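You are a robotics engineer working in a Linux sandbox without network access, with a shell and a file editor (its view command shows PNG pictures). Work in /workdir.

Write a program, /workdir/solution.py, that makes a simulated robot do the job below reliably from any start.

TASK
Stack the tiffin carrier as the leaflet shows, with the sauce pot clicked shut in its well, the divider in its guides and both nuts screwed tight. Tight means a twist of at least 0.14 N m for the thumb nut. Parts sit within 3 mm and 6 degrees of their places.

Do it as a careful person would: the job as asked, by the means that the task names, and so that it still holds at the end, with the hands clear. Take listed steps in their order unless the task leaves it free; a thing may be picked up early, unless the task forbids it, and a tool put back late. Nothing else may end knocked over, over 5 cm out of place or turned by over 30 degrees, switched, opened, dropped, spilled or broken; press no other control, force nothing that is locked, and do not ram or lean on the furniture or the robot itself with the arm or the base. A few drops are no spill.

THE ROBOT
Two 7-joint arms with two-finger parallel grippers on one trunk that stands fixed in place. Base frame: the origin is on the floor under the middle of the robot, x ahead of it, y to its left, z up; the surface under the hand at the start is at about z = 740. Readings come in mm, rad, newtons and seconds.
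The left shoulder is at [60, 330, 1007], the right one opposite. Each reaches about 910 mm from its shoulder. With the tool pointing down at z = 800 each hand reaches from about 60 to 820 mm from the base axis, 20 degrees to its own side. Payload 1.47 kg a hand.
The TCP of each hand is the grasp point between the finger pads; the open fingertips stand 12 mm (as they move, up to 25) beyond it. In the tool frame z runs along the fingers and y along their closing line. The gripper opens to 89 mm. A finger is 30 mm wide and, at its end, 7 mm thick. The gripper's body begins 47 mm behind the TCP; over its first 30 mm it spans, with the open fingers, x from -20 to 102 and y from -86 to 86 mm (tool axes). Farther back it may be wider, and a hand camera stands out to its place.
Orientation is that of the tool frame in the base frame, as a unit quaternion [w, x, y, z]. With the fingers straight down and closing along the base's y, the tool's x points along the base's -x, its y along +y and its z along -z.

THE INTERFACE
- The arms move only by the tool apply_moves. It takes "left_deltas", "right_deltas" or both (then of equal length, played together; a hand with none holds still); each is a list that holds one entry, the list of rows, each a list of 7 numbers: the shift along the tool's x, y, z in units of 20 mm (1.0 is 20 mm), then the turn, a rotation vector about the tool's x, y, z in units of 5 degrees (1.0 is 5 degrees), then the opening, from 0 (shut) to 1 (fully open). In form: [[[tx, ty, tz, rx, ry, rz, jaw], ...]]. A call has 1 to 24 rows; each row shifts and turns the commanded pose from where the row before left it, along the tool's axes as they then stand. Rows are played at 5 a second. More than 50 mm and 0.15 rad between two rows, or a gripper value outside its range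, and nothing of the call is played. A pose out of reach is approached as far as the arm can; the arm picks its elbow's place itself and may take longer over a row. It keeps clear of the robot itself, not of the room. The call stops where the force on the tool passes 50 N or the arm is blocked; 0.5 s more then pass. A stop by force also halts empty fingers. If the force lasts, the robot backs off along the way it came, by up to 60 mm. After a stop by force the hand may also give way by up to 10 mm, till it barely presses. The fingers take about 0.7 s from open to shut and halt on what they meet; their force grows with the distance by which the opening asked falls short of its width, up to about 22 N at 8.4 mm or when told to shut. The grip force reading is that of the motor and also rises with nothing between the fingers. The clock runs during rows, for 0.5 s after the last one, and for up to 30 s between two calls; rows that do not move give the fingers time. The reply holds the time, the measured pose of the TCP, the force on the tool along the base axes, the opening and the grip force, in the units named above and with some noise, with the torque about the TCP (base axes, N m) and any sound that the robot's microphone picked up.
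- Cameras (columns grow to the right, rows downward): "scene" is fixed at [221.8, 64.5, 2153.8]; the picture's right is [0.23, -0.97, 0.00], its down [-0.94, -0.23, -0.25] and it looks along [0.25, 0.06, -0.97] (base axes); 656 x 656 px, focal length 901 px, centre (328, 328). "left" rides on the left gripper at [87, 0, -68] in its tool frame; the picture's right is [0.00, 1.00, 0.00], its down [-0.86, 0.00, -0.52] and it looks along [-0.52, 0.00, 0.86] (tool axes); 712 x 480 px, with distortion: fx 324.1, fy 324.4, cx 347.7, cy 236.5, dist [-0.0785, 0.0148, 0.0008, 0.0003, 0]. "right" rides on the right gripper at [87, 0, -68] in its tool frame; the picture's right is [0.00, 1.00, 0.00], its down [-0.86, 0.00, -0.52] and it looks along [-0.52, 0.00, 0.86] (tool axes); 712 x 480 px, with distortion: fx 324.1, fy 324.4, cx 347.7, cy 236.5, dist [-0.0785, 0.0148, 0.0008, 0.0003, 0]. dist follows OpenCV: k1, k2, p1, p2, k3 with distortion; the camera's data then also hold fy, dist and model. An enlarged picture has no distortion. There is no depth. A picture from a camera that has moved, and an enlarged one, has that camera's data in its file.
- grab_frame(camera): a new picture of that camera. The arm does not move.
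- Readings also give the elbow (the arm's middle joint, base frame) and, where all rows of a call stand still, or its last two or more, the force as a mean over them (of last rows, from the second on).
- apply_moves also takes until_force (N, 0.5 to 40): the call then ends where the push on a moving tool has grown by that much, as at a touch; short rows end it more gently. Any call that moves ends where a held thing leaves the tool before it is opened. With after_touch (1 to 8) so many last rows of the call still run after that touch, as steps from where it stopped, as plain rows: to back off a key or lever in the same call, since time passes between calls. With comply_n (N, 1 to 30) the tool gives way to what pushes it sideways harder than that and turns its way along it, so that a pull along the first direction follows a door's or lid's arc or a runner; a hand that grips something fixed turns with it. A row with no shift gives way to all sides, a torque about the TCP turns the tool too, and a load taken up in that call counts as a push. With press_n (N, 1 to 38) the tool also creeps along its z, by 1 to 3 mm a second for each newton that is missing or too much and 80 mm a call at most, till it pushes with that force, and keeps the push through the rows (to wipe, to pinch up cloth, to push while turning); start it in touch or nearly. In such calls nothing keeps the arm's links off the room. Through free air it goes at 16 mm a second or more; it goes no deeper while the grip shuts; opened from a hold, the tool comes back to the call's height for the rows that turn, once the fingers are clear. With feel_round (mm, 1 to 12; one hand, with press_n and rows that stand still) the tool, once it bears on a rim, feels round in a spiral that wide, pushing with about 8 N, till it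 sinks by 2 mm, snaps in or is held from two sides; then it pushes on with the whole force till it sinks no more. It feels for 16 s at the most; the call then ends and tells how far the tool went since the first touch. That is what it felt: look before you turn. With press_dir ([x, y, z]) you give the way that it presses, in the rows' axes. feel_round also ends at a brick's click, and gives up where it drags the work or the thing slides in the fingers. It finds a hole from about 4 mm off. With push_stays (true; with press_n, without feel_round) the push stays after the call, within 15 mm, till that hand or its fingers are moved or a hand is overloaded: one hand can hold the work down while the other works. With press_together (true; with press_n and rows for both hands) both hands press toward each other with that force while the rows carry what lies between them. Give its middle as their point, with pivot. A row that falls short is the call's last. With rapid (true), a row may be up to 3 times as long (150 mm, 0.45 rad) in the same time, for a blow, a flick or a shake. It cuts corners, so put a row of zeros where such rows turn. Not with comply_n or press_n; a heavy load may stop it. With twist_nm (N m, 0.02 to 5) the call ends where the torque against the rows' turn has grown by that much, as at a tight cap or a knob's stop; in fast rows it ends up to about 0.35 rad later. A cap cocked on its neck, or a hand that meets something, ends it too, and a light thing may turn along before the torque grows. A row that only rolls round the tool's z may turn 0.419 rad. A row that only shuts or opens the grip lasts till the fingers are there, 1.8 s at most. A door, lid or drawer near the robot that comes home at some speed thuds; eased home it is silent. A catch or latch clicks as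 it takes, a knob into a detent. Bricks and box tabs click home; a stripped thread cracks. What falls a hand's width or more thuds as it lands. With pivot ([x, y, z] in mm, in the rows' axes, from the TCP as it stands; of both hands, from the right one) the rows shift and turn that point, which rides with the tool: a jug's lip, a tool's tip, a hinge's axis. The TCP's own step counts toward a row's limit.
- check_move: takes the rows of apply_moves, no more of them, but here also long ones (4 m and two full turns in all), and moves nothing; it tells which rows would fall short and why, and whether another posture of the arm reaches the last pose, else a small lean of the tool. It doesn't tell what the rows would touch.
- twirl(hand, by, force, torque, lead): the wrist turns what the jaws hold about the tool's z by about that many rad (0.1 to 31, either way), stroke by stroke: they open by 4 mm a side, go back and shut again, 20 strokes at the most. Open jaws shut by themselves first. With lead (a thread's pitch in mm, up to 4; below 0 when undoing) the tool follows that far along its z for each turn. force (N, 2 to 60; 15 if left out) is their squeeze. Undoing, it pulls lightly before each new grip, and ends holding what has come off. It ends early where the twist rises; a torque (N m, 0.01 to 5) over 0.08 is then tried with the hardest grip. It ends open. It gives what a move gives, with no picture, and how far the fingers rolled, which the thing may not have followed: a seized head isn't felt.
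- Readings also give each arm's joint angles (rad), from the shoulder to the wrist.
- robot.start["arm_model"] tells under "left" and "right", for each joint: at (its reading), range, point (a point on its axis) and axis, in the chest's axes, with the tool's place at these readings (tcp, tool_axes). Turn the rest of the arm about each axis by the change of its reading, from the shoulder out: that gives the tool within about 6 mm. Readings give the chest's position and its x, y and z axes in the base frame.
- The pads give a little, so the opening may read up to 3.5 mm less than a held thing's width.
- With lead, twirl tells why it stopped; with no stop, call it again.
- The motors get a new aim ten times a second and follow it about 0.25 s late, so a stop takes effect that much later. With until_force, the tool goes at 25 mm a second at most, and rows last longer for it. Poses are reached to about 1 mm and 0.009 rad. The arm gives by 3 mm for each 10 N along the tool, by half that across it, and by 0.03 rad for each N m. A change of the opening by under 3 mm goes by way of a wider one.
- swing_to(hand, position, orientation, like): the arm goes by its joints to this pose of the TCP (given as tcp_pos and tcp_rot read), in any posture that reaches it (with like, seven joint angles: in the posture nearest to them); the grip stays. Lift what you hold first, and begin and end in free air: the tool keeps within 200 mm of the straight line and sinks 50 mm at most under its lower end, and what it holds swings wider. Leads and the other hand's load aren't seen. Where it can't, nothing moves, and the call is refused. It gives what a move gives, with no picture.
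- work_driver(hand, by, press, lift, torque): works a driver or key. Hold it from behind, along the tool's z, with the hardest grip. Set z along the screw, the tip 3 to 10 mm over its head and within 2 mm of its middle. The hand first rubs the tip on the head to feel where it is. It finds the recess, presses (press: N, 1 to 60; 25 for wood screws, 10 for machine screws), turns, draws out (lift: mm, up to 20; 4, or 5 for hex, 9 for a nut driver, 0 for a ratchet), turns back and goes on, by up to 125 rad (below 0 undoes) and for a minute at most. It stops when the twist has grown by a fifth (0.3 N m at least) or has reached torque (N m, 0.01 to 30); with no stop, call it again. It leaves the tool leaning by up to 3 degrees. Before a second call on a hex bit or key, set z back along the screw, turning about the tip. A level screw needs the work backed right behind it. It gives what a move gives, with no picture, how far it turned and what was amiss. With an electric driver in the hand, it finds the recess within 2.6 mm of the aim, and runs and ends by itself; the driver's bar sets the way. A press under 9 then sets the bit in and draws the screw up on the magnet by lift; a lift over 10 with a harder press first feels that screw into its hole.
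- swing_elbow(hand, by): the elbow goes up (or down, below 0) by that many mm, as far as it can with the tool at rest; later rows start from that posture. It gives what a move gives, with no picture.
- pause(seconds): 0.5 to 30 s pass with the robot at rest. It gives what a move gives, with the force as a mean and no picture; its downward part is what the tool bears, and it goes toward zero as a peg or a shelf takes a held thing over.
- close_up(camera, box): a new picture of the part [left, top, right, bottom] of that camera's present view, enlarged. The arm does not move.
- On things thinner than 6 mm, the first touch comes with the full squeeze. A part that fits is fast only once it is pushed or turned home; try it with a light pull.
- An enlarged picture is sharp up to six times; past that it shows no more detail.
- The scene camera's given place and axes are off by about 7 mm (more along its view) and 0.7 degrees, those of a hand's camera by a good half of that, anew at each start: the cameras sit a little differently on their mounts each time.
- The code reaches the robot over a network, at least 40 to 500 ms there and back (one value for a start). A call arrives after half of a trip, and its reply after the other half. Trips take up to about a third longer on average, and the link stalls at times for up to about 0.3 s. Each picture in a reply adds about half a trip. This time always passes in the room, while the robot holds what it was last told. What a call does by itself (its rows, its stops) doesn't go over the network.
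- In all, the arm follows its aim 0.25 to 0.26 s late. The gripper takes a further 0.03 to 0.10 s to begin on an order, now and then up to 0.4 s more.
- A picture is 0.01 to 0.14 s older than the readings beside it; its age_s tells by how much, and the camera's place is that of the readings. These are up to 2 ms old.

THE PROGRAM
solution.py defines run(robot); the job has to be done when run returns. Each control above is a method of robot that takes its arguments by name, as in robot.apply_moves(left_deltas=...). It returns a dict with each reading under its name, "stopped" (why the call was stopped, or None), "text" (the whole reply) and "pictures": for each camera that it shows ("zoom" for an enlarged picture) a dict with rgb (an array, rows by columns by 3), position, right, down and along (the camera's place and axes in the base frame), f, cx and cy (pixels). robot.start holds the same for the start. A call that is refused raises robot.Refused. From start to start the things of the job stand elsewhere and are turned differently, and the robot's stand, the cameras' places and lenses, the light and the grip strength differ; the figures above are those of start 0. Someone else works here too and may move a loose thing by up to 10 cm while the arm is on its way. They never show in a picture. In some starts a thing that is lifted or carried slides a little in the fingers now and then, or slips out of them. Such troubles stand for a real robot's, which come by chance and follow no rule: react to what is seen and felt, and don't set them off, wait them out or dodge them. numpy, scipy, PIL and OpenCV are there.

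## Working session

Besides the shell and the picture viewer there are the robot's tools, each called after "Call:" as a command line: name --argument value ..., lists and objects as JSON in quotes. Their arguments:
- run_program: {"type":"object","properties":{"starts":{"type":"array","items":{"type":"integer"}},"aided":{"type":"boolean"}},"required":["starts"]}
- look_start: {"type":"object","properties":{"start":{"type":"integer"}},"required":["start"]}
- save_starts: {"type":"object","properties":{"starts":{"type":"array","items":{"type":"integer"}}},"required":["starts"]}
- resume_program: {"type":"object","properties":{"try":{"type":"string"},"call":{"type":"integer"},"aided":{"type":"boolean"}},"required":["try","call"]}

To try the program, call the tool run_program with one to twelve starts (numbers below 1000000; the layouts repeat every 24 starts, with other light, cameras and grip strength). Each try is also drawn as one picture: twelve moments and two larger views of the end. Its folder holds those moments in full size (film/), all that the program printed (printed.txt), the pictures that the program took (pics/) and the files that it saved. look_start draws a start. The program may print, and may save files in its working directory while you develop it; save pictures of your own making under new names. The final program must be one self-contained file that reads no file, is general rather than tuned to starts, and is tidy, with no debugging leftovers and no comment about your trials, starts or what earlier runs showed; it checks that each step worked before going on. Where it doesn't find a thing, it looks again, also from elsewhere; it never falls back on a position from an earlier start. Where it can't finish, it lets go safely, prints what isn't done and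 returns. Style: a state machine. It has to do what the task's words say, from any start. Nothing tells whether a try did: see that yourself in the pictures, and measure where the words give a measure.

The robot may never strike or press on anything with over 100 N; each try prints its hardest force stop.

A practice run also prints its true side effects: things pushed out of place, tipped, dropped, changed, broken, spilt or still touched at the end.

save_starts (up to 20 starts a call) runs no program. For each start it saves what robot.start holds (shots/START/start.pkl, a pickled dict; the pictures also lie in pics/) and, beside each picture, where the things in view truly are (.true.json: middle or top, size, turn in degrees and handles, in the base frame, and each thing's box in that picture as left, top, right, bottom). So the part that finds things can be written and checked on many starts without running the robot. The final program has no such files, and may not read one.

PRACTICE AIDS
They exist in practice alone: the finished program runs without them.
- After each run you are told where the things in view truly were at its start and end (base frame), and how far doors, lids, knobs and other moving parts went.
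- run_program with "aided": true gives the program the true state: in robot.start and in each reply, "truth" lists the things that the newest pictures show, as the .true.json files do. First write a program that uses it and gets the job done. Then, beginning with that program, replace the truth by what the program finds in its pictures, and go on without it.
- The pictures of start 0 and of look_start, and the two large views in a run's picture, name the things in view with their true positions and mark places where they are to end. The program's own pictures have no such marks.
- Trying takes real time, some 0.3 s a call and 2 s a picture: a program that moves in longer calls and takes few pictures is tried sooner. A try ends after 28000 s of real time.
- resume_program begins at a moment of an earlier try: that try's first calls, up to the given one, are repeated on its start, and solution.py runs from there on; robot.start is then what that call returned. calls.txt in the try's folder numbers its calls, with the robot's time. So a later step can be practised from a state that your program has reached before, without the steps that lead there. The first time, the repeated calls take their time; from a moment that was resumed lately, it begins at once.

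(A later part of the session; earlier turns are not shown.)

```bash
cd /workdir; cat src/c_vision.py src/d_room.py
```

```text
# -------------------------------------------------------------------------------------- vision

# Colours as (hue, hue tolerance, least and most saturation) in log(R/G), log(B/G) from neutral.
COLOURS = {
    'table': (-53, 22, 0.125, 0.28), 'steel': (0, 360, -1, 0.105), 'cream': (0, 360, -1, 0.125),
    'wood': (-42, 11, 0.36, 0.72), 'orange': (-54, 11, 0.76, 9), 'gold': (-79, 12, 0.55, 9),
    'red': (-10, 13, 0.62, 9), 'pink': (4, 20, 0.27, 0.66), 'green': (-146, 20, 0.27, 9),
    'blue': (134, 22, 0.42, 9), 'navy': (128, 28, 0.16, 0.42),
}
TABLE_TINT = np.array([0.115, -0.155])


def log_tint(rgb):
    logs = np.log(rgb + 4.0)
    return np.stack([logs[..., 0] - logs[..., 1], logs[..., 2] - logs[..., 1]], -1)


def grid_points(x_range, y_range, z, cell):
    xs, ys = np.arange(*x_range, cell), np.arange(*y_range, cell)
    return np.stack([*np.meshgrid(xs, ys, indexing='ij'), np.full((len(xs), len(ys)), float(z))], -1)


def gripper_boxes(opening):
    """What a hand camera sees of its own gripper, as ranges along the tool's axes."""
    half, tip = opening / 2, tip_reach(opening)
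    boxes = [((-22, 22), (-54, 54), (-50, -44))]
    for side in (-1, 1):
        boxes += [((-16, 16), (side * (half - 0.5), side * (half + 14)), (tip - 40, tip + 1)),
                  ((-14, 14), (side * (half / 2), side * (half + 32)), (-46, tip - 37))]
    return boxes


class View:
    """A picture, with the place of its camera and of the fingers that may hide things in it."""

    def __init__(self, shot, camera, scale=1.0, neutral=(0.0, 0.0), tool=None, opening=0.0):
        self.rgb = cv2.GaussianBlur(np.asarray(shot['rgb'], np.float32), (0, 0), 0.9)
        self.size = np.array(self.rgb.shape[1::-1])
        self.camera, self.scale, self.neutral = camera, scale, np.array(neutral)
        self.focal = np.array([shot['f'], shot.get('fy', shot['f'])])
        self.centre = np.array([shot['cx'], shot['cy']]) - 0.5
        self.dist = np.array(shot['dist'], float) if 'dist' in shot else np.zeros(5)
        self.tool = tool
        self.mask = np.zeros(self.rgb.shape[:2], np.uint8)
        for box in gripper_boxes(opening) if tool is not None else ():
            self.hide(moved(tool, list(itertools.product(*box))))

    @property
    def eye(self):
        return self.camera[:3, 3]

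    def depth(self, points):
        return (points - self.eye) @ self.camera[:3, 2]

    def project(self, points):
        local = (points - self.eye) @ self.camera[:3, :3]
        flat = local[..., :2] / np.maximum(local[..., 2:], 1e-3)
        r2 = np.minimum((flat ** 2).sum(-1, keepdims=True), 4.0)
        return self.centre + self.focal * self.scale * flat * (1 + self.dist[0] * r2 + self.dist[1] * r2 ** 2)

    def inside(self, pixels, margin=0):
        return ((pixels >= margin) & (pixels <= self.size - 1 - margin)).all(-1)

    def hidden(self, pixels):
        """Which pixels show this camera's own fingers or gripper body."""
        columns, rows = np.clip(np.rint(pixels), 0, self.size - 1).astype(int).T
        return self.mask[rows, columns].T > 0

    def hide(self, points):
        """Count the outline of these points as hidden."""
        corners = np.clip(self.project(points), -3e4, 3e4).astype(np.int32)
        cv2.fillConvexPoly(self.mask, cv2.convexHull(corners), 1)

    def shows(self, points, margin=2):
        pixels = self.project(points)
        return self.inside(pixels, margin) & ~self.hidden(pixels)

    def sample(self, pixels):
        grid = pixels.astype(np.float32).reshape(len(pixels), -1, 2)
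        colours = cv2.remap(self.rgb, grid, None, cv2.INTER_LINEAR, borderMode=cv2.BORDER_REPLICATE)
        return colours.reshape(pixels.shape[:-1] + (3,))

    def likeness(self, rgb, colour):
        """How much each of these pixels has the named colour, from 0 to 1."""
        hue, tolerance, least, most = COLOURS[colour]
        tint = log_tint(rgb) - self.neutral
        strength = np.hypot(tint[..., 0], tint[..., 1])
        off = np.abs(wrap(np.arctan2(tint[..., 1], tint[..., 0]) / DEG - hue, 360))
        margins = [(tolerance - off) / 6, (strength - least) / 0.05, (most - strength) / 0.05]
        return np.clip(0.5 + np.minimum.reduce(margins), 0, 1)

    def share(self, points, colour):
        """The share of these points that have the colour; nan if too few of them show."""
        seen = self.shows(points)
        if seen.sum() < max(3, 0.25 * len(points)):
            return np.nan
        return float(self.likeness(self.sample(self.project(points[seen])), colour).mean())


class Plan:
    """A view redrawn as seen from straight above, true to scale at one height."""

    def __init__(self, view, z, cell=1.5):
        self.view, self.z, self.cell = view, z, cell
        rough = grid_points(WORK_X, WORK_Y, z, 20)
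        hits = rough[view.inside(view.project(rough))]
        if not len(hits):
            hits = rough[0, :1]
        self.points = grid_points(*zip(hits.min(0)[:2] - 20, hits.max(0)[:2] + 20), z, cell)
        pixels = view.project(self.points)
        self.seen = view.shows(self.points, 0)
        self.rgb = view.sample(pixels)

    def likeness(self, colour):
        return self.view.likeness(self.rgb, colour).astype(np.float32) * self.seen

    def blobs(self, colour):
        """Each patch of the colour that lies wholly in view, as (middle, yaw, length, width, area)."""
        labels, count = ndimage.label(self.likeness(colour) > 0.5, np.ones((3, 3)))
        rim = ~ndimage.binary_erosion(self.seen)
        for number, box in enumerate(ndimage.find_objects(labels), 1):
            patch = labels[box] == number
            if patch.sum() * self.cell ** 2 < 80 or (patch & rim[box]).sum() * self.cell > 12:
                continue
            middle, (length, width), angle = cv2.minAreaRect(self.points[box][patch][:, :2].astype(np.float32))
            if width > length:
                length, width, angle = width, length, angle + 90
            yield (np.array([*middle, self.z]), angle * DEG, length + self.cell, width + self.cell,
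                   patch.sum() * self.cell ** 2)

    def discs(self, radius):
        """The middles of uncoloured discs of this radius, the clearest first."""
        steps = np.arange(-round((radius + 10) / self.cell), round((radius + 10) / self.cell) + 1)
        distance = np.hypot(*np.meshgrid(steps, steps)) * self.cell
        plain, seen = self.likeness('cream'), self.seen.astype(np.float32)
        shares = []
        for low, high in ((radius - 22, radius - 2), (radius + 2, radius + 9)):
            band = ((distance > low) & (distance < high)).astype(np.float32)
            total, count = (cv2.filter2D(a, -1, band, borderType=cv2.BORDER_CONSTANT) for a in (plain, seen))
            shares.append(np.where(count > 0.7 * band.sum(), total / np.maximum(count, 1), np.nan))
        score = np.nan_to_num(shares[0] - shares[1])
        peaks = (score > 0.45) & (score == ndimage.maximum_filter(score, int(60 / self.cell)))
        return self.points[peaks][np.argsort(-score[peaks])]


def ear_yaw(view, middle):
    """The direction of the two steel ears round this point, and how plainly they show."""
    patch = np.array([[x, y, 0.0] for x in (-77, -74, -63, 63, 74, 77) for y in (-8, -4, 4, 8)])
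    beside = np.array([[x, y, 0.0] for x in (-76, -68, 68, 76) for y in (-18, 18)])
    yaws = np.arange(0, np.pi, 2 * DEG)
    scores = np.array([[view.share(moved(level_pose(middle, yaw), marks), 'cream')
                        for marks in (patch, beside)] for yaw in yaws])
    scores = ndimage.uniform_filter1d(np.nan_to_num(scores[:, 0] - 0.7 * scores[:, 1]), 3, mode='wrap')
    return yaws[scores.argmax()], scores.max()


def tin_colour(view, place):
    """Which tin this is, by the colour of its outside; None if too little of that shows."""
    first, last = facing(moved(inverse(place), view.eye), TIN_OUTSIDE)
    wall = moved(place, np.vstack([ring(TIN_OUTSIDE, z, 30, first, last) for z in (10, 20, 30)]))
    shares = np.nan_to_num([view.share(wall, kind.colour) for kind in TINS])
    return TINS[shares.argmax()] if shares.max() > 0.15 else None


def neutral_tint(view):
    """The tint that grey things have in this camera, taken from the table's wood."""
    plan = Plan(view, TABLE_Z, 8)
    tints = log_tint(plan.rgb[plan.seen])
    tints = tints[(np.abs(tints - [0.29, -0.29]) < 0.21).all(1)]
    table = np.median(tints, 0)
    return np.median(tints[np.linalg.norm(tints - table, axis=1) < 0.06], 0) - TABLE_TINT


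def spot(view, kind, expected=()):
    """Rough poses of all parts of this kind that stand on the table in the view.

    A tin whose colour doesn't show counts only if it stands at one of the expected points.
    """
    found = []
    if kind is FRAME:
        for middle in Plan(view, TABLE_Z + PLATE_TOP).discs(60):
            yaw, score = ear_yaw(view, middle)
            place = level_pose([*middle[:2], TABLE_Z], yaw)
            if score > 0.25 and tin_colour(view, place) is None:
                found.append(place)
    elif kind in TINS:
        for middle in Plan(view, TABLE_Z + TIN_HEIGHT).discs(TIN_INSIDE):
            yaw, score = ear_yaw(view, middle - Z_AXIS * (TIN_HEIGHT - EAR_TOP))
            place = level_pose([*middle[:2], TABLE_Z], yaw)
            colour = tin_colour(view, place)
            known = any(np.linalg.norm(point[:2] - middle[:2]) < 35 for point in expected)
            if score > 0.25 and (colour is kind or colour is None and known):
                found.append(place)
    else:
        z, lengths, widths, filled = BLOB_SHAPES[kind]
        for middle, yaw, length, width, area in Plan(view, TABLE_Z + z).blobs(kind.colour):
            place = level_pose([*middle[:2], TABLE_Z + (HOLDER_FLOOR if kind is DIVIDER else 0)], yaw)
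            if (lengths[0] < length < lengths[1] and widths[0] < width < widths[1]
                    and area > filled * length * width and surroundings_fit(view, kind, place)):
                found.append(place)
    return found


# For parts found by their colour: its height, the range of length and width, and the filled share.
BLOB_SHAPES = {
    POT: (12.5, (30, 70), (27, 46), 0.5), STOPPER: (10, (30, 50), (28, 44), 0.6),
    NUT: (12, (20, 42), (19, 33), 0.6), LID: (15, (27, 58), (24, 42), 0.5),
    HANDLE: (35, (50, 80), (10, 38), 0.55), DIVIDER: (18, (75, 150), (1.5, 55), 0.3),
}
HOLDER_FLOOR = 4.0


def surroundings_fit(view, kind, place):
    if kind is LID:
        return view.share(moved(place, ring(42, 6)), 'cream') > 0.6
    if kind is HANDLE:
        bar = [[side * x, y, BAR_TOP] for side in (-1, 1) for x in (50, 55, 60) for y in (-5, 0, 5)]
        return view.share(moved(place, bar), 'cream') > 0.3
    around = moved(place, ring(kind.radius + 12, kind.height / 2))
    return view.share(around, kind.colour) < 0.2 and view.share(around, 'table') > 0.3


def spot_carrier(view, top):
    """Rough poses of the frame under a tin whose underside is at the height `top`."""
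    found = []
    for middle in Plan(view, top + TIN_HEIGHT).discs(TIN_INSIDE):
        yaw, score = ear_yaw(view, middle - Z_AXIS * (TIN_HEIGHT - EAR_TOP))
        if score > 0.25:
            found.append(level_pose([*middle[:2], TABLE_Z], yaw))
    return found


def edge_points(edges, place, eye):
    return moved(place, np.vstack([edge.points for edge in edges(moved(inverse(place), eye))]))


class Trace:
    """The edge strength that a view shows across each edge point of a model at a guessed pose."""
    STEP = 0.5

    def __init__(self, view, edges, place, reach):
        groups = edges(moved(inverse(place), view.eye))
        points = moved(place, np.vstack([g.points for g in groups]))
        along, outward = (np.vstack([getattr(g, key) for g in groups]) @ place[:3, :3].T
                          for key in ('along', 'outward'))
        colours = np.concatenate([[g.colour] * len(g.points) for g in groups])
        pixels = view.project(points)
        normals = unit(view.project(points + 0.05 * along) - pixels) @ np.array([[0, 1], [-1, 0]])
        normals *= np.sign(((view.project(points + 0.05 * outward) - pixels) * normals).sum(1))[:, None]
        keep = view.shows(points, 6)
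        self.view, self.points, self.pixels, self.normals = view, points[keep], pixels[keep], normals[keep]
        self.per_mm = view.focal[0] / np.maximum(view.depth(self.points), 20)
        self.half = int((reach * self.per_mm.max(initial=1) + 4) / self.STEP)
        self.offsets = np.arange(-self.half, self.half + 1) * self.STEP
        self.strength = np.zeros((0, len(self.offsets)))
        if keep.any():
            self.strength = self._strength(colours[keep])

    def _strength(self, colours):
        lines = self.pixels[:, None] + self.offsets[None, :, None] * self.normals[:, None]
        rgb = self.view.sample(lines)
        slope = np.linalg.norm(ndimage.gaussian_filter1d(rgb, 1.5, axis=1, order=1), axis=2) / self.STEP
        strength = slope / (0.02 * rgb.mean(2) + 1.0)
        for colour in set(colours) - {'any'}:
            rows = colours == colour
            like = self.view.likeness(ndimage.uniform_filter1d(rgb[rows], 3, axis=1), colour)
            weight = (0.25 + 0.75 * np.roll(like, 6, 1)) * (1 - 0.6 * np.roll(like, -6, 1))
            strength[rows] *= ndimage.gaussian_filter1d(weight, 4, axis=1)
        self.slope = slope
        return strength * self.view.inside(lines, 2)

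    def gain(self, twists, origin):
        """Pixels that each point moves across its edge for a unit of each twist about `origin`."""
        speeds = twists[:, None, :3] + np.cross(twists[:, None, 3:], self.points - origin)
        shift = self.view.project(self.points + 1e-3 * speeds) - self.pixels
        return (shift * self.normals).sum(-1).T / 1e-3

    def support(self, shifts, slack):
        """How well the edges show if the points move by each column of `shifts`."""
        width = max(1, int(slack * np.median(self.per_mm) / self.STEP))
        soft = self.strength / (self.strength + 1.5)
        soft = ndimage.uniform_filter1d(ndimage.maximum_filter1d(soft, width, axis=1), width, axis=1)
        index = np.clip(np.rint(shifts / self.STEP).astype(int) + self.half, 0, 2 * self.half)
        return np.take_along_axis(soft, index, 1).sum(0)

    def nearest(self, reach):
        """The offset of the likeliest edge near each point, and whether there is one."""
        spread = np.maximum(reach * self.per_mm, 2.0)[:, None]
        peaks = (self.slope >= np.roll(self.slope, 1, 1)) & (self.slope >= np.roll(self.slope, -1, 1))
        score = peaks * np.sqrt(self.strength) * np.exp(-(self.offsets / spread) ** 2)
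        best = np.clip(score.argmax(1), 1, 2 * self.half - 1)
        left, middle, right = (np.take_along_axis(self.slope, best[:, None] + k, 1)[:, 0] for k in (-1, 0, 1))
        fine = np.clip(0.5 * (left - right) / np.minimum(left - 2 * middle + right, -1e-6), -1, 1)
        return self.offsets[best] + fine * self.STEP, score.max(1) > 0.4


def freedom(axes, shift=(0, 0, 0), rotation=(0, 0, 0)):
    """Twists along and about the given axes, each as large as the pose may be off that way."""
    twists = [np.r_[axes[:3, k] * size, 0, 0, 0] for k, size in enumerate(shift) if size]
    return np.array(twists + [np.r_[0, 0, 0, axes[:3, k] * size] for k, size in enumerate(rotation) if size])


def twisted(place, twist, origin):
    spin = turn(twist[3:])
    return pose(origin + twist[:3] + spin @ (place[:3, 3] - origin), spin @ place[:3, :3])


def search(views, edges, place, twists, origin, reach):
    """The pose on a grid over the given twists at which the model's edges show best."""
    steps = np.linspace(-1, 1, 41 if len(twists) < 3 else 21)
    grid = np.array(list(itertools.product(steps, repeat=len(twists))))
    support = -0.5 * (grid ** 2).sum(1)
    for view in views:
        trace = Trace(view, edges, place, 1.8 * reach)
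        if len(trace.points):
            support += trace.support(trace.gain(twists, origin) @ grid.T, reach * (steps[1] - steps[0]))
    return twisted(place, grid[support.argmax()] @ twists, origin)


def edge_rows(trace, reach):
    """Each point's offset from its edge in pixels, and the weight that it deserves."""
    offsets, found = trace.nearest(reach)
    sigma = np.maximum(0.5, 0.3 * reach * trace.per_mm)
    return offsets, found / (sigma * (1 + (offsets / sigma) ** 2 / 4))


def fit(views, edges, guess, loose, fine=None, origin=None):
    """Fit a model to the views: a search over the twists `loose`, then least squares over `fine`.

    Returns the pose and the share of the model's visible edges that the pictures bear out.
    """
    origin = guess[:3, 3] if origin is None else origin
    fine = loose if fine is None else fine
    reach = np.linalg.norm(loose[:, :3], axis=1).max()
    place = search(views, edges, guess, loose, origin, reach)
    place = search(views, edges, place, 0.3 * loose, origin, 0.3 * reach)
    total, agree = np.zeros(len(fine)), []
    for reach in (1.2, 0.8, 0.6, 0.4, 0.4):
        rows, wanted, agree = [np.eye(len(fine))], [-total], []
        for trace in (Trace(view, edges, place, 2 * reach) for view in views):
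            if len(trace.points):
                offsets, weights = edge_rows(trace, reach)
                rows.append(trace.gain(fine, origin) * weights[:, None])
                wanted.append(offsets * weights)
                agree += list((weights > 0) & (np.abs(offsets) < np.maximum(1.2, 0.35 * trace.per_mm)))
        step = np.linalg.lstsq(np.vstack(rows), np.concatenate(wanted), rcond=None)[0]
        total += step
        place = twisted(place, step @ fine, origin)
    return place, np.sum(agree) / max(len(agree), 30)


def on_table(kind, slack=6.0):
    """The ways in which a rough pose of a part that stands level may be off."""
    return freedom(np.eye(3), (slack, slack, 0), (0, 0, 0 if kind.round else slack / kind.radius))


def adjust_camera(views, edges, places):
    """One adjustment of a camera's mount and focal scale, and of the pose of the part it saw.

    `places` are the part's poses as fitted in each view alone. Returns the common pose and the
    share of the edges that agree with it; the views take over the new mount and scale.
    """
    mount, scale = inverse(views[0].tool) @ views[0].camera, views[0].scale
    place = level_pose([*np.mean([p[:2, 3] for p in places], 0), TABLE_Z], yaw_of(places[0]))
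    of_part = freedom(np.eye(3), (20, 20, 0.3), (0, 0, 0.1))
    traces = [Trace(view, edges, alone, 1.2) for view, alone in zip(views, places)]
    sightings = []
    for trace, alone in zip(traces, places):
        offsets, weights = edge_rows(trace, 0.5)
        sightings.append((moved(inverse(alone), trace.points), trace.pixels + offsets[:, None] * trace.normals,
                          0.15 * weights))
    total = np.zeros(11)
    for _ in range(4):
        rows, wanted, agree = [np.eye(11)], [-total], []
        for view, trace, (points, seen, weights) in zip(views, traces, sightings):
            trace.points = moved(place, points)
            trace.pixels = view.project(trace.points)
            offsets = ((seen - trace.pixels) * trace.normals).sum(1)
            of_camera = freedom(view.camera, (5, 5, 5), (0.01, 0.01, 0.01))
            of_scale = 0.002 * ((trace.pixels - view.centre) * trace.normals).sum(1)
            gains = [trace.gain(of_part, place[:3, 3]), -trace.gain(of_camera, view.eye), of_scale[:, None]]
            rows.append(np.hstack(gains) * weights[:, None])
            wanted.append(offsets * weights)
            agree += list(np.abs(offsets) < 0.5 * trace.per_mm)
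        step = np.linalg.lstsq(np.vstack(rows), np.concatenate(wanted), rcond=None)[0]
        total += step
        place = twisted(place, step[:4] @ of_part, place[:3, 3])
        mount = mount @ pose(5 * step[4:7], turn(0.01 * step[7:10]))
        scale += 0.002 * step[10]
        for view in views:
            view.camera, view.scale = view.tool @ mount, scale
    return place, np.mean(agree)


def calibrate(views, tin):
    """Correct the views' camera from how they show a tin; returns the share of edges that agree."""
    for slack in (12, 4, 2, 1):
        fine = freedom(np.eye(3), (slack, slack, slack / 2), (0, 0, 0.01 * slack))
        places = [fit([view], tin_edges, tin, on_table(PINK_TIN, slack), fine)[0] for view in views]
        tin, agreement = adjust_camera(views, tin_edges, places)
    return agreement

# ---------------------------------------------------------------------------------------- room

LOOSE_TOP = 48.0
LEAFLET_LEAN = 0.5


def hand_balls(opening):
    """The gripper, its camera and the wrist as balls (x, y, z, radius) in the tool's frame."""
    half, tip = opening / 2, tip_reach(opening)
    knee_y, knee_z = np.interp(opening, (0, 45, 89), (43, 60, 74)), np.interp(opening, (0, 45, 89), (-44, -50, -66))
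    balls = [(0, 0, -68, 22), (-42, 0, -95, 23), (92, 0, -76, 19), (74, 0, -90, 8), (60, 0, -100, 8),
             (46, 0, -110, 8), (0, 0, -175, 46), (0, 0, -215, 46), (0, 0, -250, 46)]
    for side in (-1, 1):
        balls += [(x, side * (half + 4), tip - 4, 4.5) for x in (-11, 0, 11)]
        balls += [(x, side * (half + 6), tip - back, 6.5) for x in (-9, 0, 9) for back in (14, 24, 34)]
        balls += [(0, side * (half + 9), tip - 48, 13), (0, side * knee_y, knee_z, 13),
                  (0, side * (half + 9 + knee_y) / 2, (tip - 48 + knee_z) / 2, 12),
                  (0, side * 30, -68, 22), (0, side * 23, -95, 28), (0, side * 14, -130, 37)]
    return np.array(balls, float)


def load_balls(kind, hold):
    """A held part as balls in the tool's frame."""
    balls = []
    for x, radius, top in kind.bulk:
        size = min(radius, max(top / 2, 6))
        spots = ring(radius - size, top / 2, 12) if radius > size + 2 else np.array([[0, 0, top / 2]])
        balls += [(*centre, size) for centre in moved(hold, spots + X_AXIS * x)]
    return np.array(balls)


class Room:
    """What a hand must keep clear of: the wall, the leaflet, loose things and the carrier."""
    CELL = 4.0

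    def __init__(self):
        self.cells = grid_points(WORK_X, WORK_Y, TABLE_Z, self.CELL)
        self.taken = np.zeros(self.cells.shape[:2], bool)
        self.gap_to_loose = self.gap_to_tall = np.full(self.taken.shape, 1e3)
        self.wall_y = WORK_Y[1]
        self.pillars = np.zeros((0, 4))

    def _table(self, view):
        """Which cells the view shows, and which of them as bare table."""
        rgb = ndimage.uniform_filter(view.sample(view.project(self.cells)), (2, 2, 1))
        seen = view.shows(self.cells)
        return seen, seen & (view.likeness(rgb, 'table') > 0.3)

    def _gaps(self, mask):
        return ndimage.distance_transform_edt(~mask) * self.CELL - self.CELL / 2

    def find_wall(self, view):
        seen, table = self._table(view)
        ys = self.cells[0, :, 1]
        ends = (seen.sum(0) > 15) & (table.sum(0) < 0.15 * seen.sum(0)) & (ys > view.eye[1])
        if ends.any():
            self.wall_y = ys[ends][0]

    def note(self, views, within=None):
        """Take over what these views show of the table, or only the part (middle, radius) of it."""
        seen, table = (np.any(maps, 0) for maps in zip(*map(self._table, views)))
        if within is not None:
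            seen &= np.linalg.norm(self.cells[..., :2] - within[0][:2], axis=-1) < within[1]
        self.taken[seen] = ndimage.binary_opening(~table, np.ones((2, 2)))[seen]
        self.gap_to_loose = self._gaps(self.taken)

    def find_leaflet(self, views):
        """Mark the wide patches at the back of the table as tall."""
        table = np.any([self._table(view)[1] for view in views], 0)
        back = ~ndimage.binary_opening(table, np.ones((4, 4))) & (self.cells[..., 0] > 800)
        tall = ndimage.binary_opening(np.pad(back, ((0, 30), (0, 0)), 'edge'), np.ones((30, 36)))[:-30]
        self.gap_to_tall = self._gaps(tall & (self.cells[..., 1] < self.wall_y - 30))

    def is_open_table(self, point):
        """Whether a loose part could stand here."""
        x, y = point[:2]
        return (self._lookup(self.gap_to_tall, x, y) > 0 and y < self.wall_y
                and all(np.hypot(x - px, y - py) > radius for px, py, radius, _ in self.pillars))

    def clear(self, kind, place, view):
        """Forget the patch that this part covers in the view, so that the fingers may go there."""
        margin = 24.0 if kind is DIVIDER else 9.0
        for x, radius, top in kind.bulk:
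            for z in (0, top / 2, top):
                middle = moved(place, [x, 0, z])
                scale = (view.eye[2] - TABLE_Z) / (view.eye[2] - middle[2])
                shadow = view.eye + scale * (middle - view.eye)
                self.taken &= np.linalg.norm(self.cells - shadow, axis=-1) > scale * radius + margin
        self.gap_to_loose = self._gaps(self.taken)

    def set_carrier(self, frame, stacked):
        """Let the frame and the parts on it, given as (kind, pose), stand in the way."""
        self.pillars = np.array([(*moved(place, [x, 0, 0])[:2], radius, place[2, 3] + top)
                                 for kind, place in [(FRAME, frame), *stacked] for x, radius, top in kind.bulk])

    def _lookup(self, gaps, x, y):
        rows = np.clip(np.rint((x - WORK_X[0]) / self.CELL).astype(int), 0, gaps.shape[0] - 1)
        columns = np.clip(np.rint((y - WORK_Y[0]) / self.CELL).astype(int), 0, gaps.shape[1] - 1)
        return gaps[rows, columns]

    def free_round(self, points):
        """The width of bare table round each point."""
        x, y = points[..., 0], points[..., 1]
        gaps = [self._lookup(self.gap_to_loose, x, y), self.wall_y - y]
        gaps += [np.hypot(x - px, y - py) - radius for px, py, radius, _ in self.pillars]
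        return np.minimum.reduce(gaps)

    def clearance(self, tools, balls, loose=True, lowest_pillar=0.0):
        """The least gap between these balls, at each of the tool's poses, and the room."""
        x, y, z = np.concatenate([moved(tool, balls[:, :3]) for tool in tools]).T
        radii = np.tile(balls[:, 3], len(tools))
        gaps = [self.wall_y - y, self._lookup(self.gap_to_tall, x - LEAFLET_LEAN * (z - TABLE_Z), y)]
        if loose:
            gaps.append(np.maximum(self._lookup(self.gap_to_loose, x, y), z - TABLE_Z - LOOSE_TOP))
        for px, py, radius, top in self.pillars[self.pillars[:, 3] > lowest_pillar]:
            beside, above = np.hypot(x - px, y - py) - radius, z - top
            gaps.append(np.hypot(np.maximum(beside, 0), np.maximum(above, 0)))
        return float((np.minimum.reduce(gaps) - radii).min())
```

```bash
cd /workdir; cat src/e_arm.py
```

```text
# ---------------------------------------------------------------------------------------- arms

FULL_OPENING = 89.0
RELEASE = 8.0
CRUISE_Z = 1025.0
LONGEST_REACH = 641.0
JOINT_AXES = np.array([Z_AXIS, Y_AXIS] * 3 + [Z_AXIS])
FLANGE_TO_TOOL = np.diag([-1.0, -1.0, 1.0])


def euler_zyz(rotation):
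    return np.array([np.arctan2(rotation[1, 2], rotation[0, 2]), np.arccos(np.clip(rotation[2, 2], -1, 1)),
                     np.arctan2(rotation[2, 1], -rotation[2, 0])])


class Linkage:
    """The kinematics of one arm, from the robot's own model of it."""

    def __init__(self, model, chest):
        place, points, axes = np.eye(4), [], []
        for point, axis, angle in zip(np.array(model['point']), unit(np.array(model['axis'])), model['at']):
            points.append(moved(place, point))
            axes.append(place[:3, :3] @ axis)
            place = place @ pose(point - turn(-angle * axis) @ point, turn(-angle * axis))
        self.shoulder = np.array(chest) + points[1]
        self.upper, self.fore = points[3] - points[1], points[5] - points[3]
        self.hand = moved(place, model['tcp']) - points[5]
        self.signs = np.sign((np.array(axes) * JOINT_AXES).sum(1))
        self.low, self.high = np.array(model['range']).T
        self.outward = np.sign(self.shoulder[1])

    def forward(self, joints):
        """The tool's pose, and the middles of the elbow's and the wrist's housings."""
        turns = list(itertools.accumulate(map(turn, JOINT_AXES * (self.signs * joints)[:, None]), np.matmul))
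        elbow = self.shoulder + turns[2] @ self.upper
        wrist = elbow + turns[3] @ self.fore
        housings = [elbow + 100 * self.outward * turns[3][:, 1], wrist + 50 * self.outward * turns[4][:, 1]]
        return pose(wrist + turns[5] @ self.hand, turns[6] @ FLANGE_TO_TOOL), np.array(housings)

    def stretch(self, tool):
        """About how far the wrist is from the shoulder at this pose."""
        along = tool[:3, 2]
        way = tool[:3, 3] - self.hand[2] * along - self.shoulder
        level = unit(way * [1, 1, 0])
        return np.linalg.norm(way + self.hand[0] * unit(level - (level @ along) * along))

    def solve(self, tool, swivel):
        """The posture that reaches a pose with the elbow swung in from the top by `swivel`, or None."""
        if self.stretch(tool) > LONGEST_REACH + 4:
            return None
        along, upper, fore = tool[:3, 2], np.linalg.norm(self.upper), np.linalg.norm(self.fore)
        way = tool[:3, 3] - self.hand[2] * along - self.shoulder
        forearm = unit(way * [1, 1, 0])
        for _ in range(10):
            wrist = way + self.hand[0] * unit(forearm - (forearm @ along) * along)
            length, ray = min(np.linalg.norm(wrist), upper + fore - 1), unit(wrist)
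            up = unit(Z_AXIS - ray[2] * ray)
            bend = np.cos(swivel) * up - np.sin(swivel) * self.outward * np.cross(up, ray)
            share = (upper ** 2 - fore ** 2 + length ** 2) / (2 * length)
            elbow = share * ray + np.sqrt(max(upper ** 2 - share ** 2, 0)) * bend
            hinge = np.cross(bend, ray)
            forearm = turn(-hinge * np.arctan2(self.fore[0], self.fore[2])) @ unit(wrist - elbow)
        spine = turn(-hinge * np.arctan2(self.upper[0], self.upper[2])) @ unit(elbow)
        upper_arm = np.column_stack([np.cross(hinge, spine), hinge, spine])
        bent = np.arctan2(forearm @ upper_arm[:, 0], forearm @ spine) % (2 * np.pi)
        at_wrist = euler_zyz((upper_arm @ turn(Y_AXIS * bent)).T @ tool[:3, :3] @ FLANGE_TO_TOOL)
        if np.linalg.norm(wrist) > LONGEST_REACH or at_wrist[1] < 0.25 or abs(at_wrist[0]) > 1.8:
            return None
        at_shoulder = euler_zyz(upper_arm)
        # Of the shoulder's two mirror postures always the same is taken, so that swings stay small.
        if np.cos(at_shoulder[0] - np.arctan2(way[1], way[0]) + 70 * DEG) < 0:
            at_shoulder = wrap(at_shoulder * [1, -1, 1] + [np.pi, 0, np.pi])
        joints = self.signs * np.r_[at_shoulder, bent, at_wrist]
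        return joints if (joints > self.low + 0.2).all() and (joints < self.high - 0.2).all() else None


class Camera:
    """A hand's camera: where it sits, how it renders colour, and its pictures."""

    def __init__(self, robot, arm):
        self.robot, self.name, self.arm = robot, arm.side, arm
        self.shot = robot.start['pictures'][arm.side]
        given = pose(self.shot['position'], np.column_stack([self.shot[k] for k in ('right', 'down', 'along')]))
        self.mount = inverse(arm.tool) @ given
        self.scale, self.neutral, self.calibrated = 1.0, (0.0, 0.0), False
        self.neutral = neutral_tint(self.view(self.shot))

    def view(self, shot):
        tool = self.arm.tool
        return View(shot, tool @ self.mount, self.scale, self.neutral, tool, self.arm.width)

    def aimed(self, target, distance, heading, lean):
        """The tool's pose at which this camera looks at a point from that far."""
        rotation = tool_down(heading, lean, heading)
        return pose(target - rotation @ (self.mount[:3, 3] + distance * self.mount[:3, 2]), rotation)

    def wide(self):
        self.arm.rest()
        return self.view(self.robot.grab_frame(camera=self.name)['pictures'][self.name])

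    def close(self, points, margin):
        """An enlarged picture of these points with `margin` mm round them."""
        self.arm.rest()
        whole = self.view(self.shot)
        pixels = whole.project(points)
        spare = margin * whole.focal[0] / np.maximum(whole.depth(points), 30)[:, None]
        low, high = np.maximum((pixels - spare).min(0), 0), np.minimum((pixels + spare).max(0), whole.size)
        size = whole.size * np.clip(((high - low) / whole.size).max(), 1 / 6, 1)
        corner = np.clip((low + high - size) / 2, 0, whole.size - size)
        box = [int(round(value)) for value in (*corner, *(corner + size))]
        return self.view(self.robot.close_up(camera=self.name, box=box)['pictures']['zoom'])

    def of(self, edges, place, margin=8.0):
        """An enlarged picture of a model's edges."""
        return self.close(edge_points(edges, place, (self.arm.tool @ self.mount)[:3, 3]), margin)


@dataclass
class Readings:
    """The robot's newest readings, shared by both arms, and the number of snaps heard so far."""
    values: dict
    snaps: int = 0


@dataclass
class Load:
    """A part in the fingers: its pose in the tool's frame, that pose as the camera reads it, its width."""
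    kind: Kind
    hold: np.ndarray
    seen: np.ndarray
    width: float


class Arm:
    """One arm with its gripper and camera."""

    def __init__(self, robot, side, readings, room):
        self.robot, self.side, self.readings, self.room = robot, side, readings, room
        self.linkage = Linkage(robot.start['arm_model'][side], robot.start['chest position'])
        self.swivels = (30 * DEG, 50 * DEG) if side == 'left' else (0.0, -20 * DEG)
        self.opening = FULL_OPENING
        self.load = None
        self.at_rest = True
        self.aim = self.tool
        self.camera = Camera(robot, self)

    def reading(self, name):
        return np.array(self.readings.values[f'{self.side}_{name}'], float)

    @property
    def tool(self):
        return pose(self.reading('tcp_pos'), Rotation.from_quat(np.roll(self.reading('tcp_rot'), -1)).as_matrix())

    @property
    def width(self):
        return float(self.reading('width'))

    @property
    def holds_load(self):
        return self.load is not None and self.width > 0.6 * self.load.width

    @property
    def balls(self):
        hand = hand_balls(max(self.width, self.opening))
        return hand if self.load is None else np.vstack([hand, load_balls(self.load.kind, self.load.hold)])

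    def call(self, control, **arguments):
        """Use one of the robot's controls, keep its readings, and return why it stopped, if it did."""
        try:
            reply = getattr(self.robot, control)(**arguments)
        except self.robot.Refused as refusal:
            raise Trouble(f'the {self.side} arm refused a move: {refusal}') from None
        self.readings.values, self.at_rest = reply, control == 'pause'
        self.readings.snaps += any(line.startswith('heard') and ('snap' in line or 'click' in line)
                                   for line in reply['text'].splitlines())
        if not self.at_rest:
            self.aim = self.tool
        return reply['stopped']

    def rest(self):
        if not self.at_rest:
            self.call('pause', seconds=0.5)

    def force(self, seconds=0.6):
        """The mean force on the tool at rest, along the base's axes."""
        self.call('pause', seconds=seconds)
        return self.reading('mean force')

    def play(self, path, **options):
        """Move through these poses, one row each; return why the move stopped, if it did.

        Rows start from the commanded pose, which the measured one scatters round; `aim` keeps track of it.
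        """
        rows = []
        for before, after in zip([self.aim, *path], path):
            step = inverse(before) @ after
            row = [*(step[:3, 3] / 20), *(rotvec_of(step) / (5 * DEG)), self.opening / FULL_OPENING]
            rows.append([float(value) for value in row])
        for first in range(0, len(rows), 24):
            stop = self.call('apply_moves', **{f'{self.side}_deltas': [rows[first:first + 24]]}, **options)
            if stop:
                return stop
        yields = 'comply_n' in options or 'press_n' in options
        if not yields and np.linalg.norm(path[-1][:3, 3] - self.tool[:3, 3]) < 3:
            self.aim = between(path[-1], self.tool, 0.2)
        return None

    def line(self, goal, step, start=None):
        start = self.aim if start is None else start
        count = max(np.linalg.norm(goal[:3, 3] - start[:3, 3]) / step,
                    np.linalg.norm(rotvec_of(inverse(start) @ goal)) / min(0.12, 0.01 * step), 1)
        count = int(np.ceil(count))
        return [between(start, goal, (k + 1) / count) for k in range(count)]

    def glide(self, *goals, step=25.0):
        """Move along straight lines through free air."""
        path = []
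        for goal in goals:
            path += self.line(goal, step, path[-1] if path else None)
        stop = self.play(path)
        if stop:
            raise Trouble(f'the {self.side} hand was stopped: {stop}')

    def grip(self, opening):
        self.opening = float(np.clip(opening, 0, FULL_OPENING))
        self.play([self.aim] * 2)

    def wall_gap(self, joints):
        return self.room.wall_y - 45 - self.linkage.forward(joints)[1][:, 1].max()

    def posture(self, tool):
        """Joint angles for a pose that keep the arm off the wall, or None."""
        for swivel in self.swivels:
            joints = self.linkage.solve(tool, swivel)
            if joints is not None and self.wall_gap(joints) > 22:
                return joints
        return None

    def column(self, tool):
        """Poses from this one up to cruising height, drawn in as far as the arm's reach demands."""
        poses = [tool]
        limit = max(self.linkage.stretch(tool), LONGEST_REACH - 12)
        while poses[-1][2, 3] < CRUISE_Z - 1:
            higher = raised(poses[-1], min(25.0, CRUISE_Z - poses[-1][2, 3]))
            while self.linkage.stretch(higher) > limit + 2:
                higher = shifted(higher, 2 * unit((self.linkage.shoulder - higher[:3, 3]) * [1, 1, 0]))
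            poses.append(higher)
        return poses

    def rise(self):
        poses = self.column(self.tool)[1:]
        if poses:
            self.glide(*poses, step=30)

    def _swing_is_safe(self, start, end):
        postures = [start + share * (end - start) for share in np.linspace(0, 1, 25)]
        tools = [self.linkage.forward(q)[0] for q in postures]
        ends = [min(self.room.clearance([tool], self.balls) for tool in (tools[0], tools[-1])),
                min(self.wall_gap(q) for q in (start, end))]
        places = np.array([tool[:3, 3] for tool in tools])
        strays = np.linalg.norm(places - np.linspace(places[0], places[-1], len(places)), axis=1)
        return (self.room.clearance(tools, self.balls) > min(25, ends[0] - 3) and strays.max() < 120
                and min(map(self.wall_gap, postures)) > min(15, ends[1] - 3)
                and places[:, 2].min() > min(places[0, 2], places[-1, 2]) - 35)

    def _route(self, start, end, depth=0):
        """Postures to swing through from one to another, each swing checked against the room."""
        if self._swing_is_safe(start, end):
            return [end]
        if start[1] * end[1] < 0 and abs(start[0] - end[0]) > 1.5 and depth == 0:
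            # The shoulder changes between its mirror postures while the upper arm stands upright.
            total, roll = end[0] + end[2], (start[6] + end[6]) / 2
            vias = [np.array([first, 0, total - first, 1.8, 0, np.pi - 1.8, roll]) for first in (start[0], end[0])]
            if all(map(self._swing_is_safe, [start, *vias], [*vias, end])):
                return [*vias, end]
        halfway = self.linkage.forward((start + end) / 2)[0]
        first, last = (self.linkage.forward(q)[0][:3, 3] for q in (start, end))
        middle = (first + last) / 2
        middle[2] = max(middle[2], CRUISE_Z)
        for share in (0.0, 0.5, 1.0) if depth < 3 else ():
            via = self.posture(pose(middle + share * ([480, 0.5 * self.linkage.shoulder[1], 1060] - middle),
                                    halfway[:3, :3]))
            before = None if via is None else self._route(start, via, depth + 1)
            after = None if before is None else self._route(via, end, depth + 1)
            if after is not None:
                return before + after
        return None

    def swing(self, goal):
        """Go to a pose through free air by the joints."""
        end = self.posture(goal)
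        route = None if end is None else self._route(self.reading('joint angles'), end)
        if route is None:
            raise Trouble(f'the {self.side} arm has no clear way to {np.round(goal[:3, 3])}')
        for joints in route:
            tool = goal if joints is end else self.linkage.forward(joints)[0]
            stop = self.call('swing_to', hand=self.side, position=tool[:3, 3].tolist(), like=joints.tolist(),
                             orientation=np.roll(Rotation.from_matrix(tool[:3, :3]).as_quat(), 1).tolist())
            if stop:
                raise Trouble(f'the {self.side} arm was stopped: {stop}')

    def travel(self, goal):
        """Rise, swing over and come down to a pose."""
        self.rise()
        column = self.column(goal)
        self.swing(column[-1])
        if len(column) > 1:
            self.glide(*column[-2::-1], step=30)

    def bearing(self, point):
        way = point - self.linkage.shoulder
        return np.arctan2(way[1], way[0])

    def can_be_at(self, tool, gap=15.0):
        """Whether the arm reaches this pose from above with room to spare round the hand."""
        column = self.column(tool) if self.posture(tool) is not None else None
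        return (column is not None and self.posture(column[-1]) is not None
                and self.room.clearance(column, self.balls) > gap)

    def viewpoint(self, target, distance):
        """A pose from which the camera looks at a point, as nearly from straight above as may be."""
        for lean in (31, 20, 42, 10, 53, 0, 64):
            for swerve in (0, 40, -40, 80, -80, 120, -120):
                tool = self.camera.aimed(target, distance, self.bearing(target) + swerve * DEG, lean * DEG)
                if self.can_be_at(tool, 25):
                    return tool
        raise Trouble(f'the {self.side} hand cannot look at {np.round(target)}')

    def calibrate_camera(self, tin):
        """Correct the camera's mount from pictures of a tin taken from all round."""
        views, camera = [], self.camera
        middle = tin[:3, 3] + Z_AXIS * TIN_HEIGHT
        self.rise()
        for number, swerve in enumerate(np.linspace(-140, 140, 8) * DEG):
            leans = (0, 15, 30) if number % 2 else (35, 20, 5)
            distances = (200, 250, 300) if number % 4 < 2 else (320, 260, 200)
            tools = (camera.aimed(middle, distance, self.bearing(middle) + swerve, lean * DEG)
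                     for lean in leans for distance in distances)
            tool = next((tool for tool in tools if self.can_be_at(tool, 30)), None)
            if tool is not None:
                self.swing(tool)
                views.append(camera.of(tin_edges, tin, 18))
        if len(views) < 4 or calibrate(views, tin) < 0.8:
            raise Trouble(f'the {self.side} camera could not be calibrated')
        camera.mount, camera.scale = inverse(views[0].tool) @ views[0].camera, views[0].scale
        camera.calibrated = True

    def park(self):
        outward = self.linkage.outward
        place = [330, 260, 1060] if outward > 0 else [270, -480, 1060]
        self.travel(pose(place, tool_down(self.bearing(np.array(place)) - outward * 100 * DEG)))

    def lower(self, goal, step, force, **options):
        """Move toward a pose till something is touched; returns whether it was."""
        stop = self.play(self.line(goal, step), until_force=force, **options)
        if self.load is not None and not self.holds_load:
            raise Trouble(f'the {self.load.kind.name} has left the fingers')
        return bool(stop)
```

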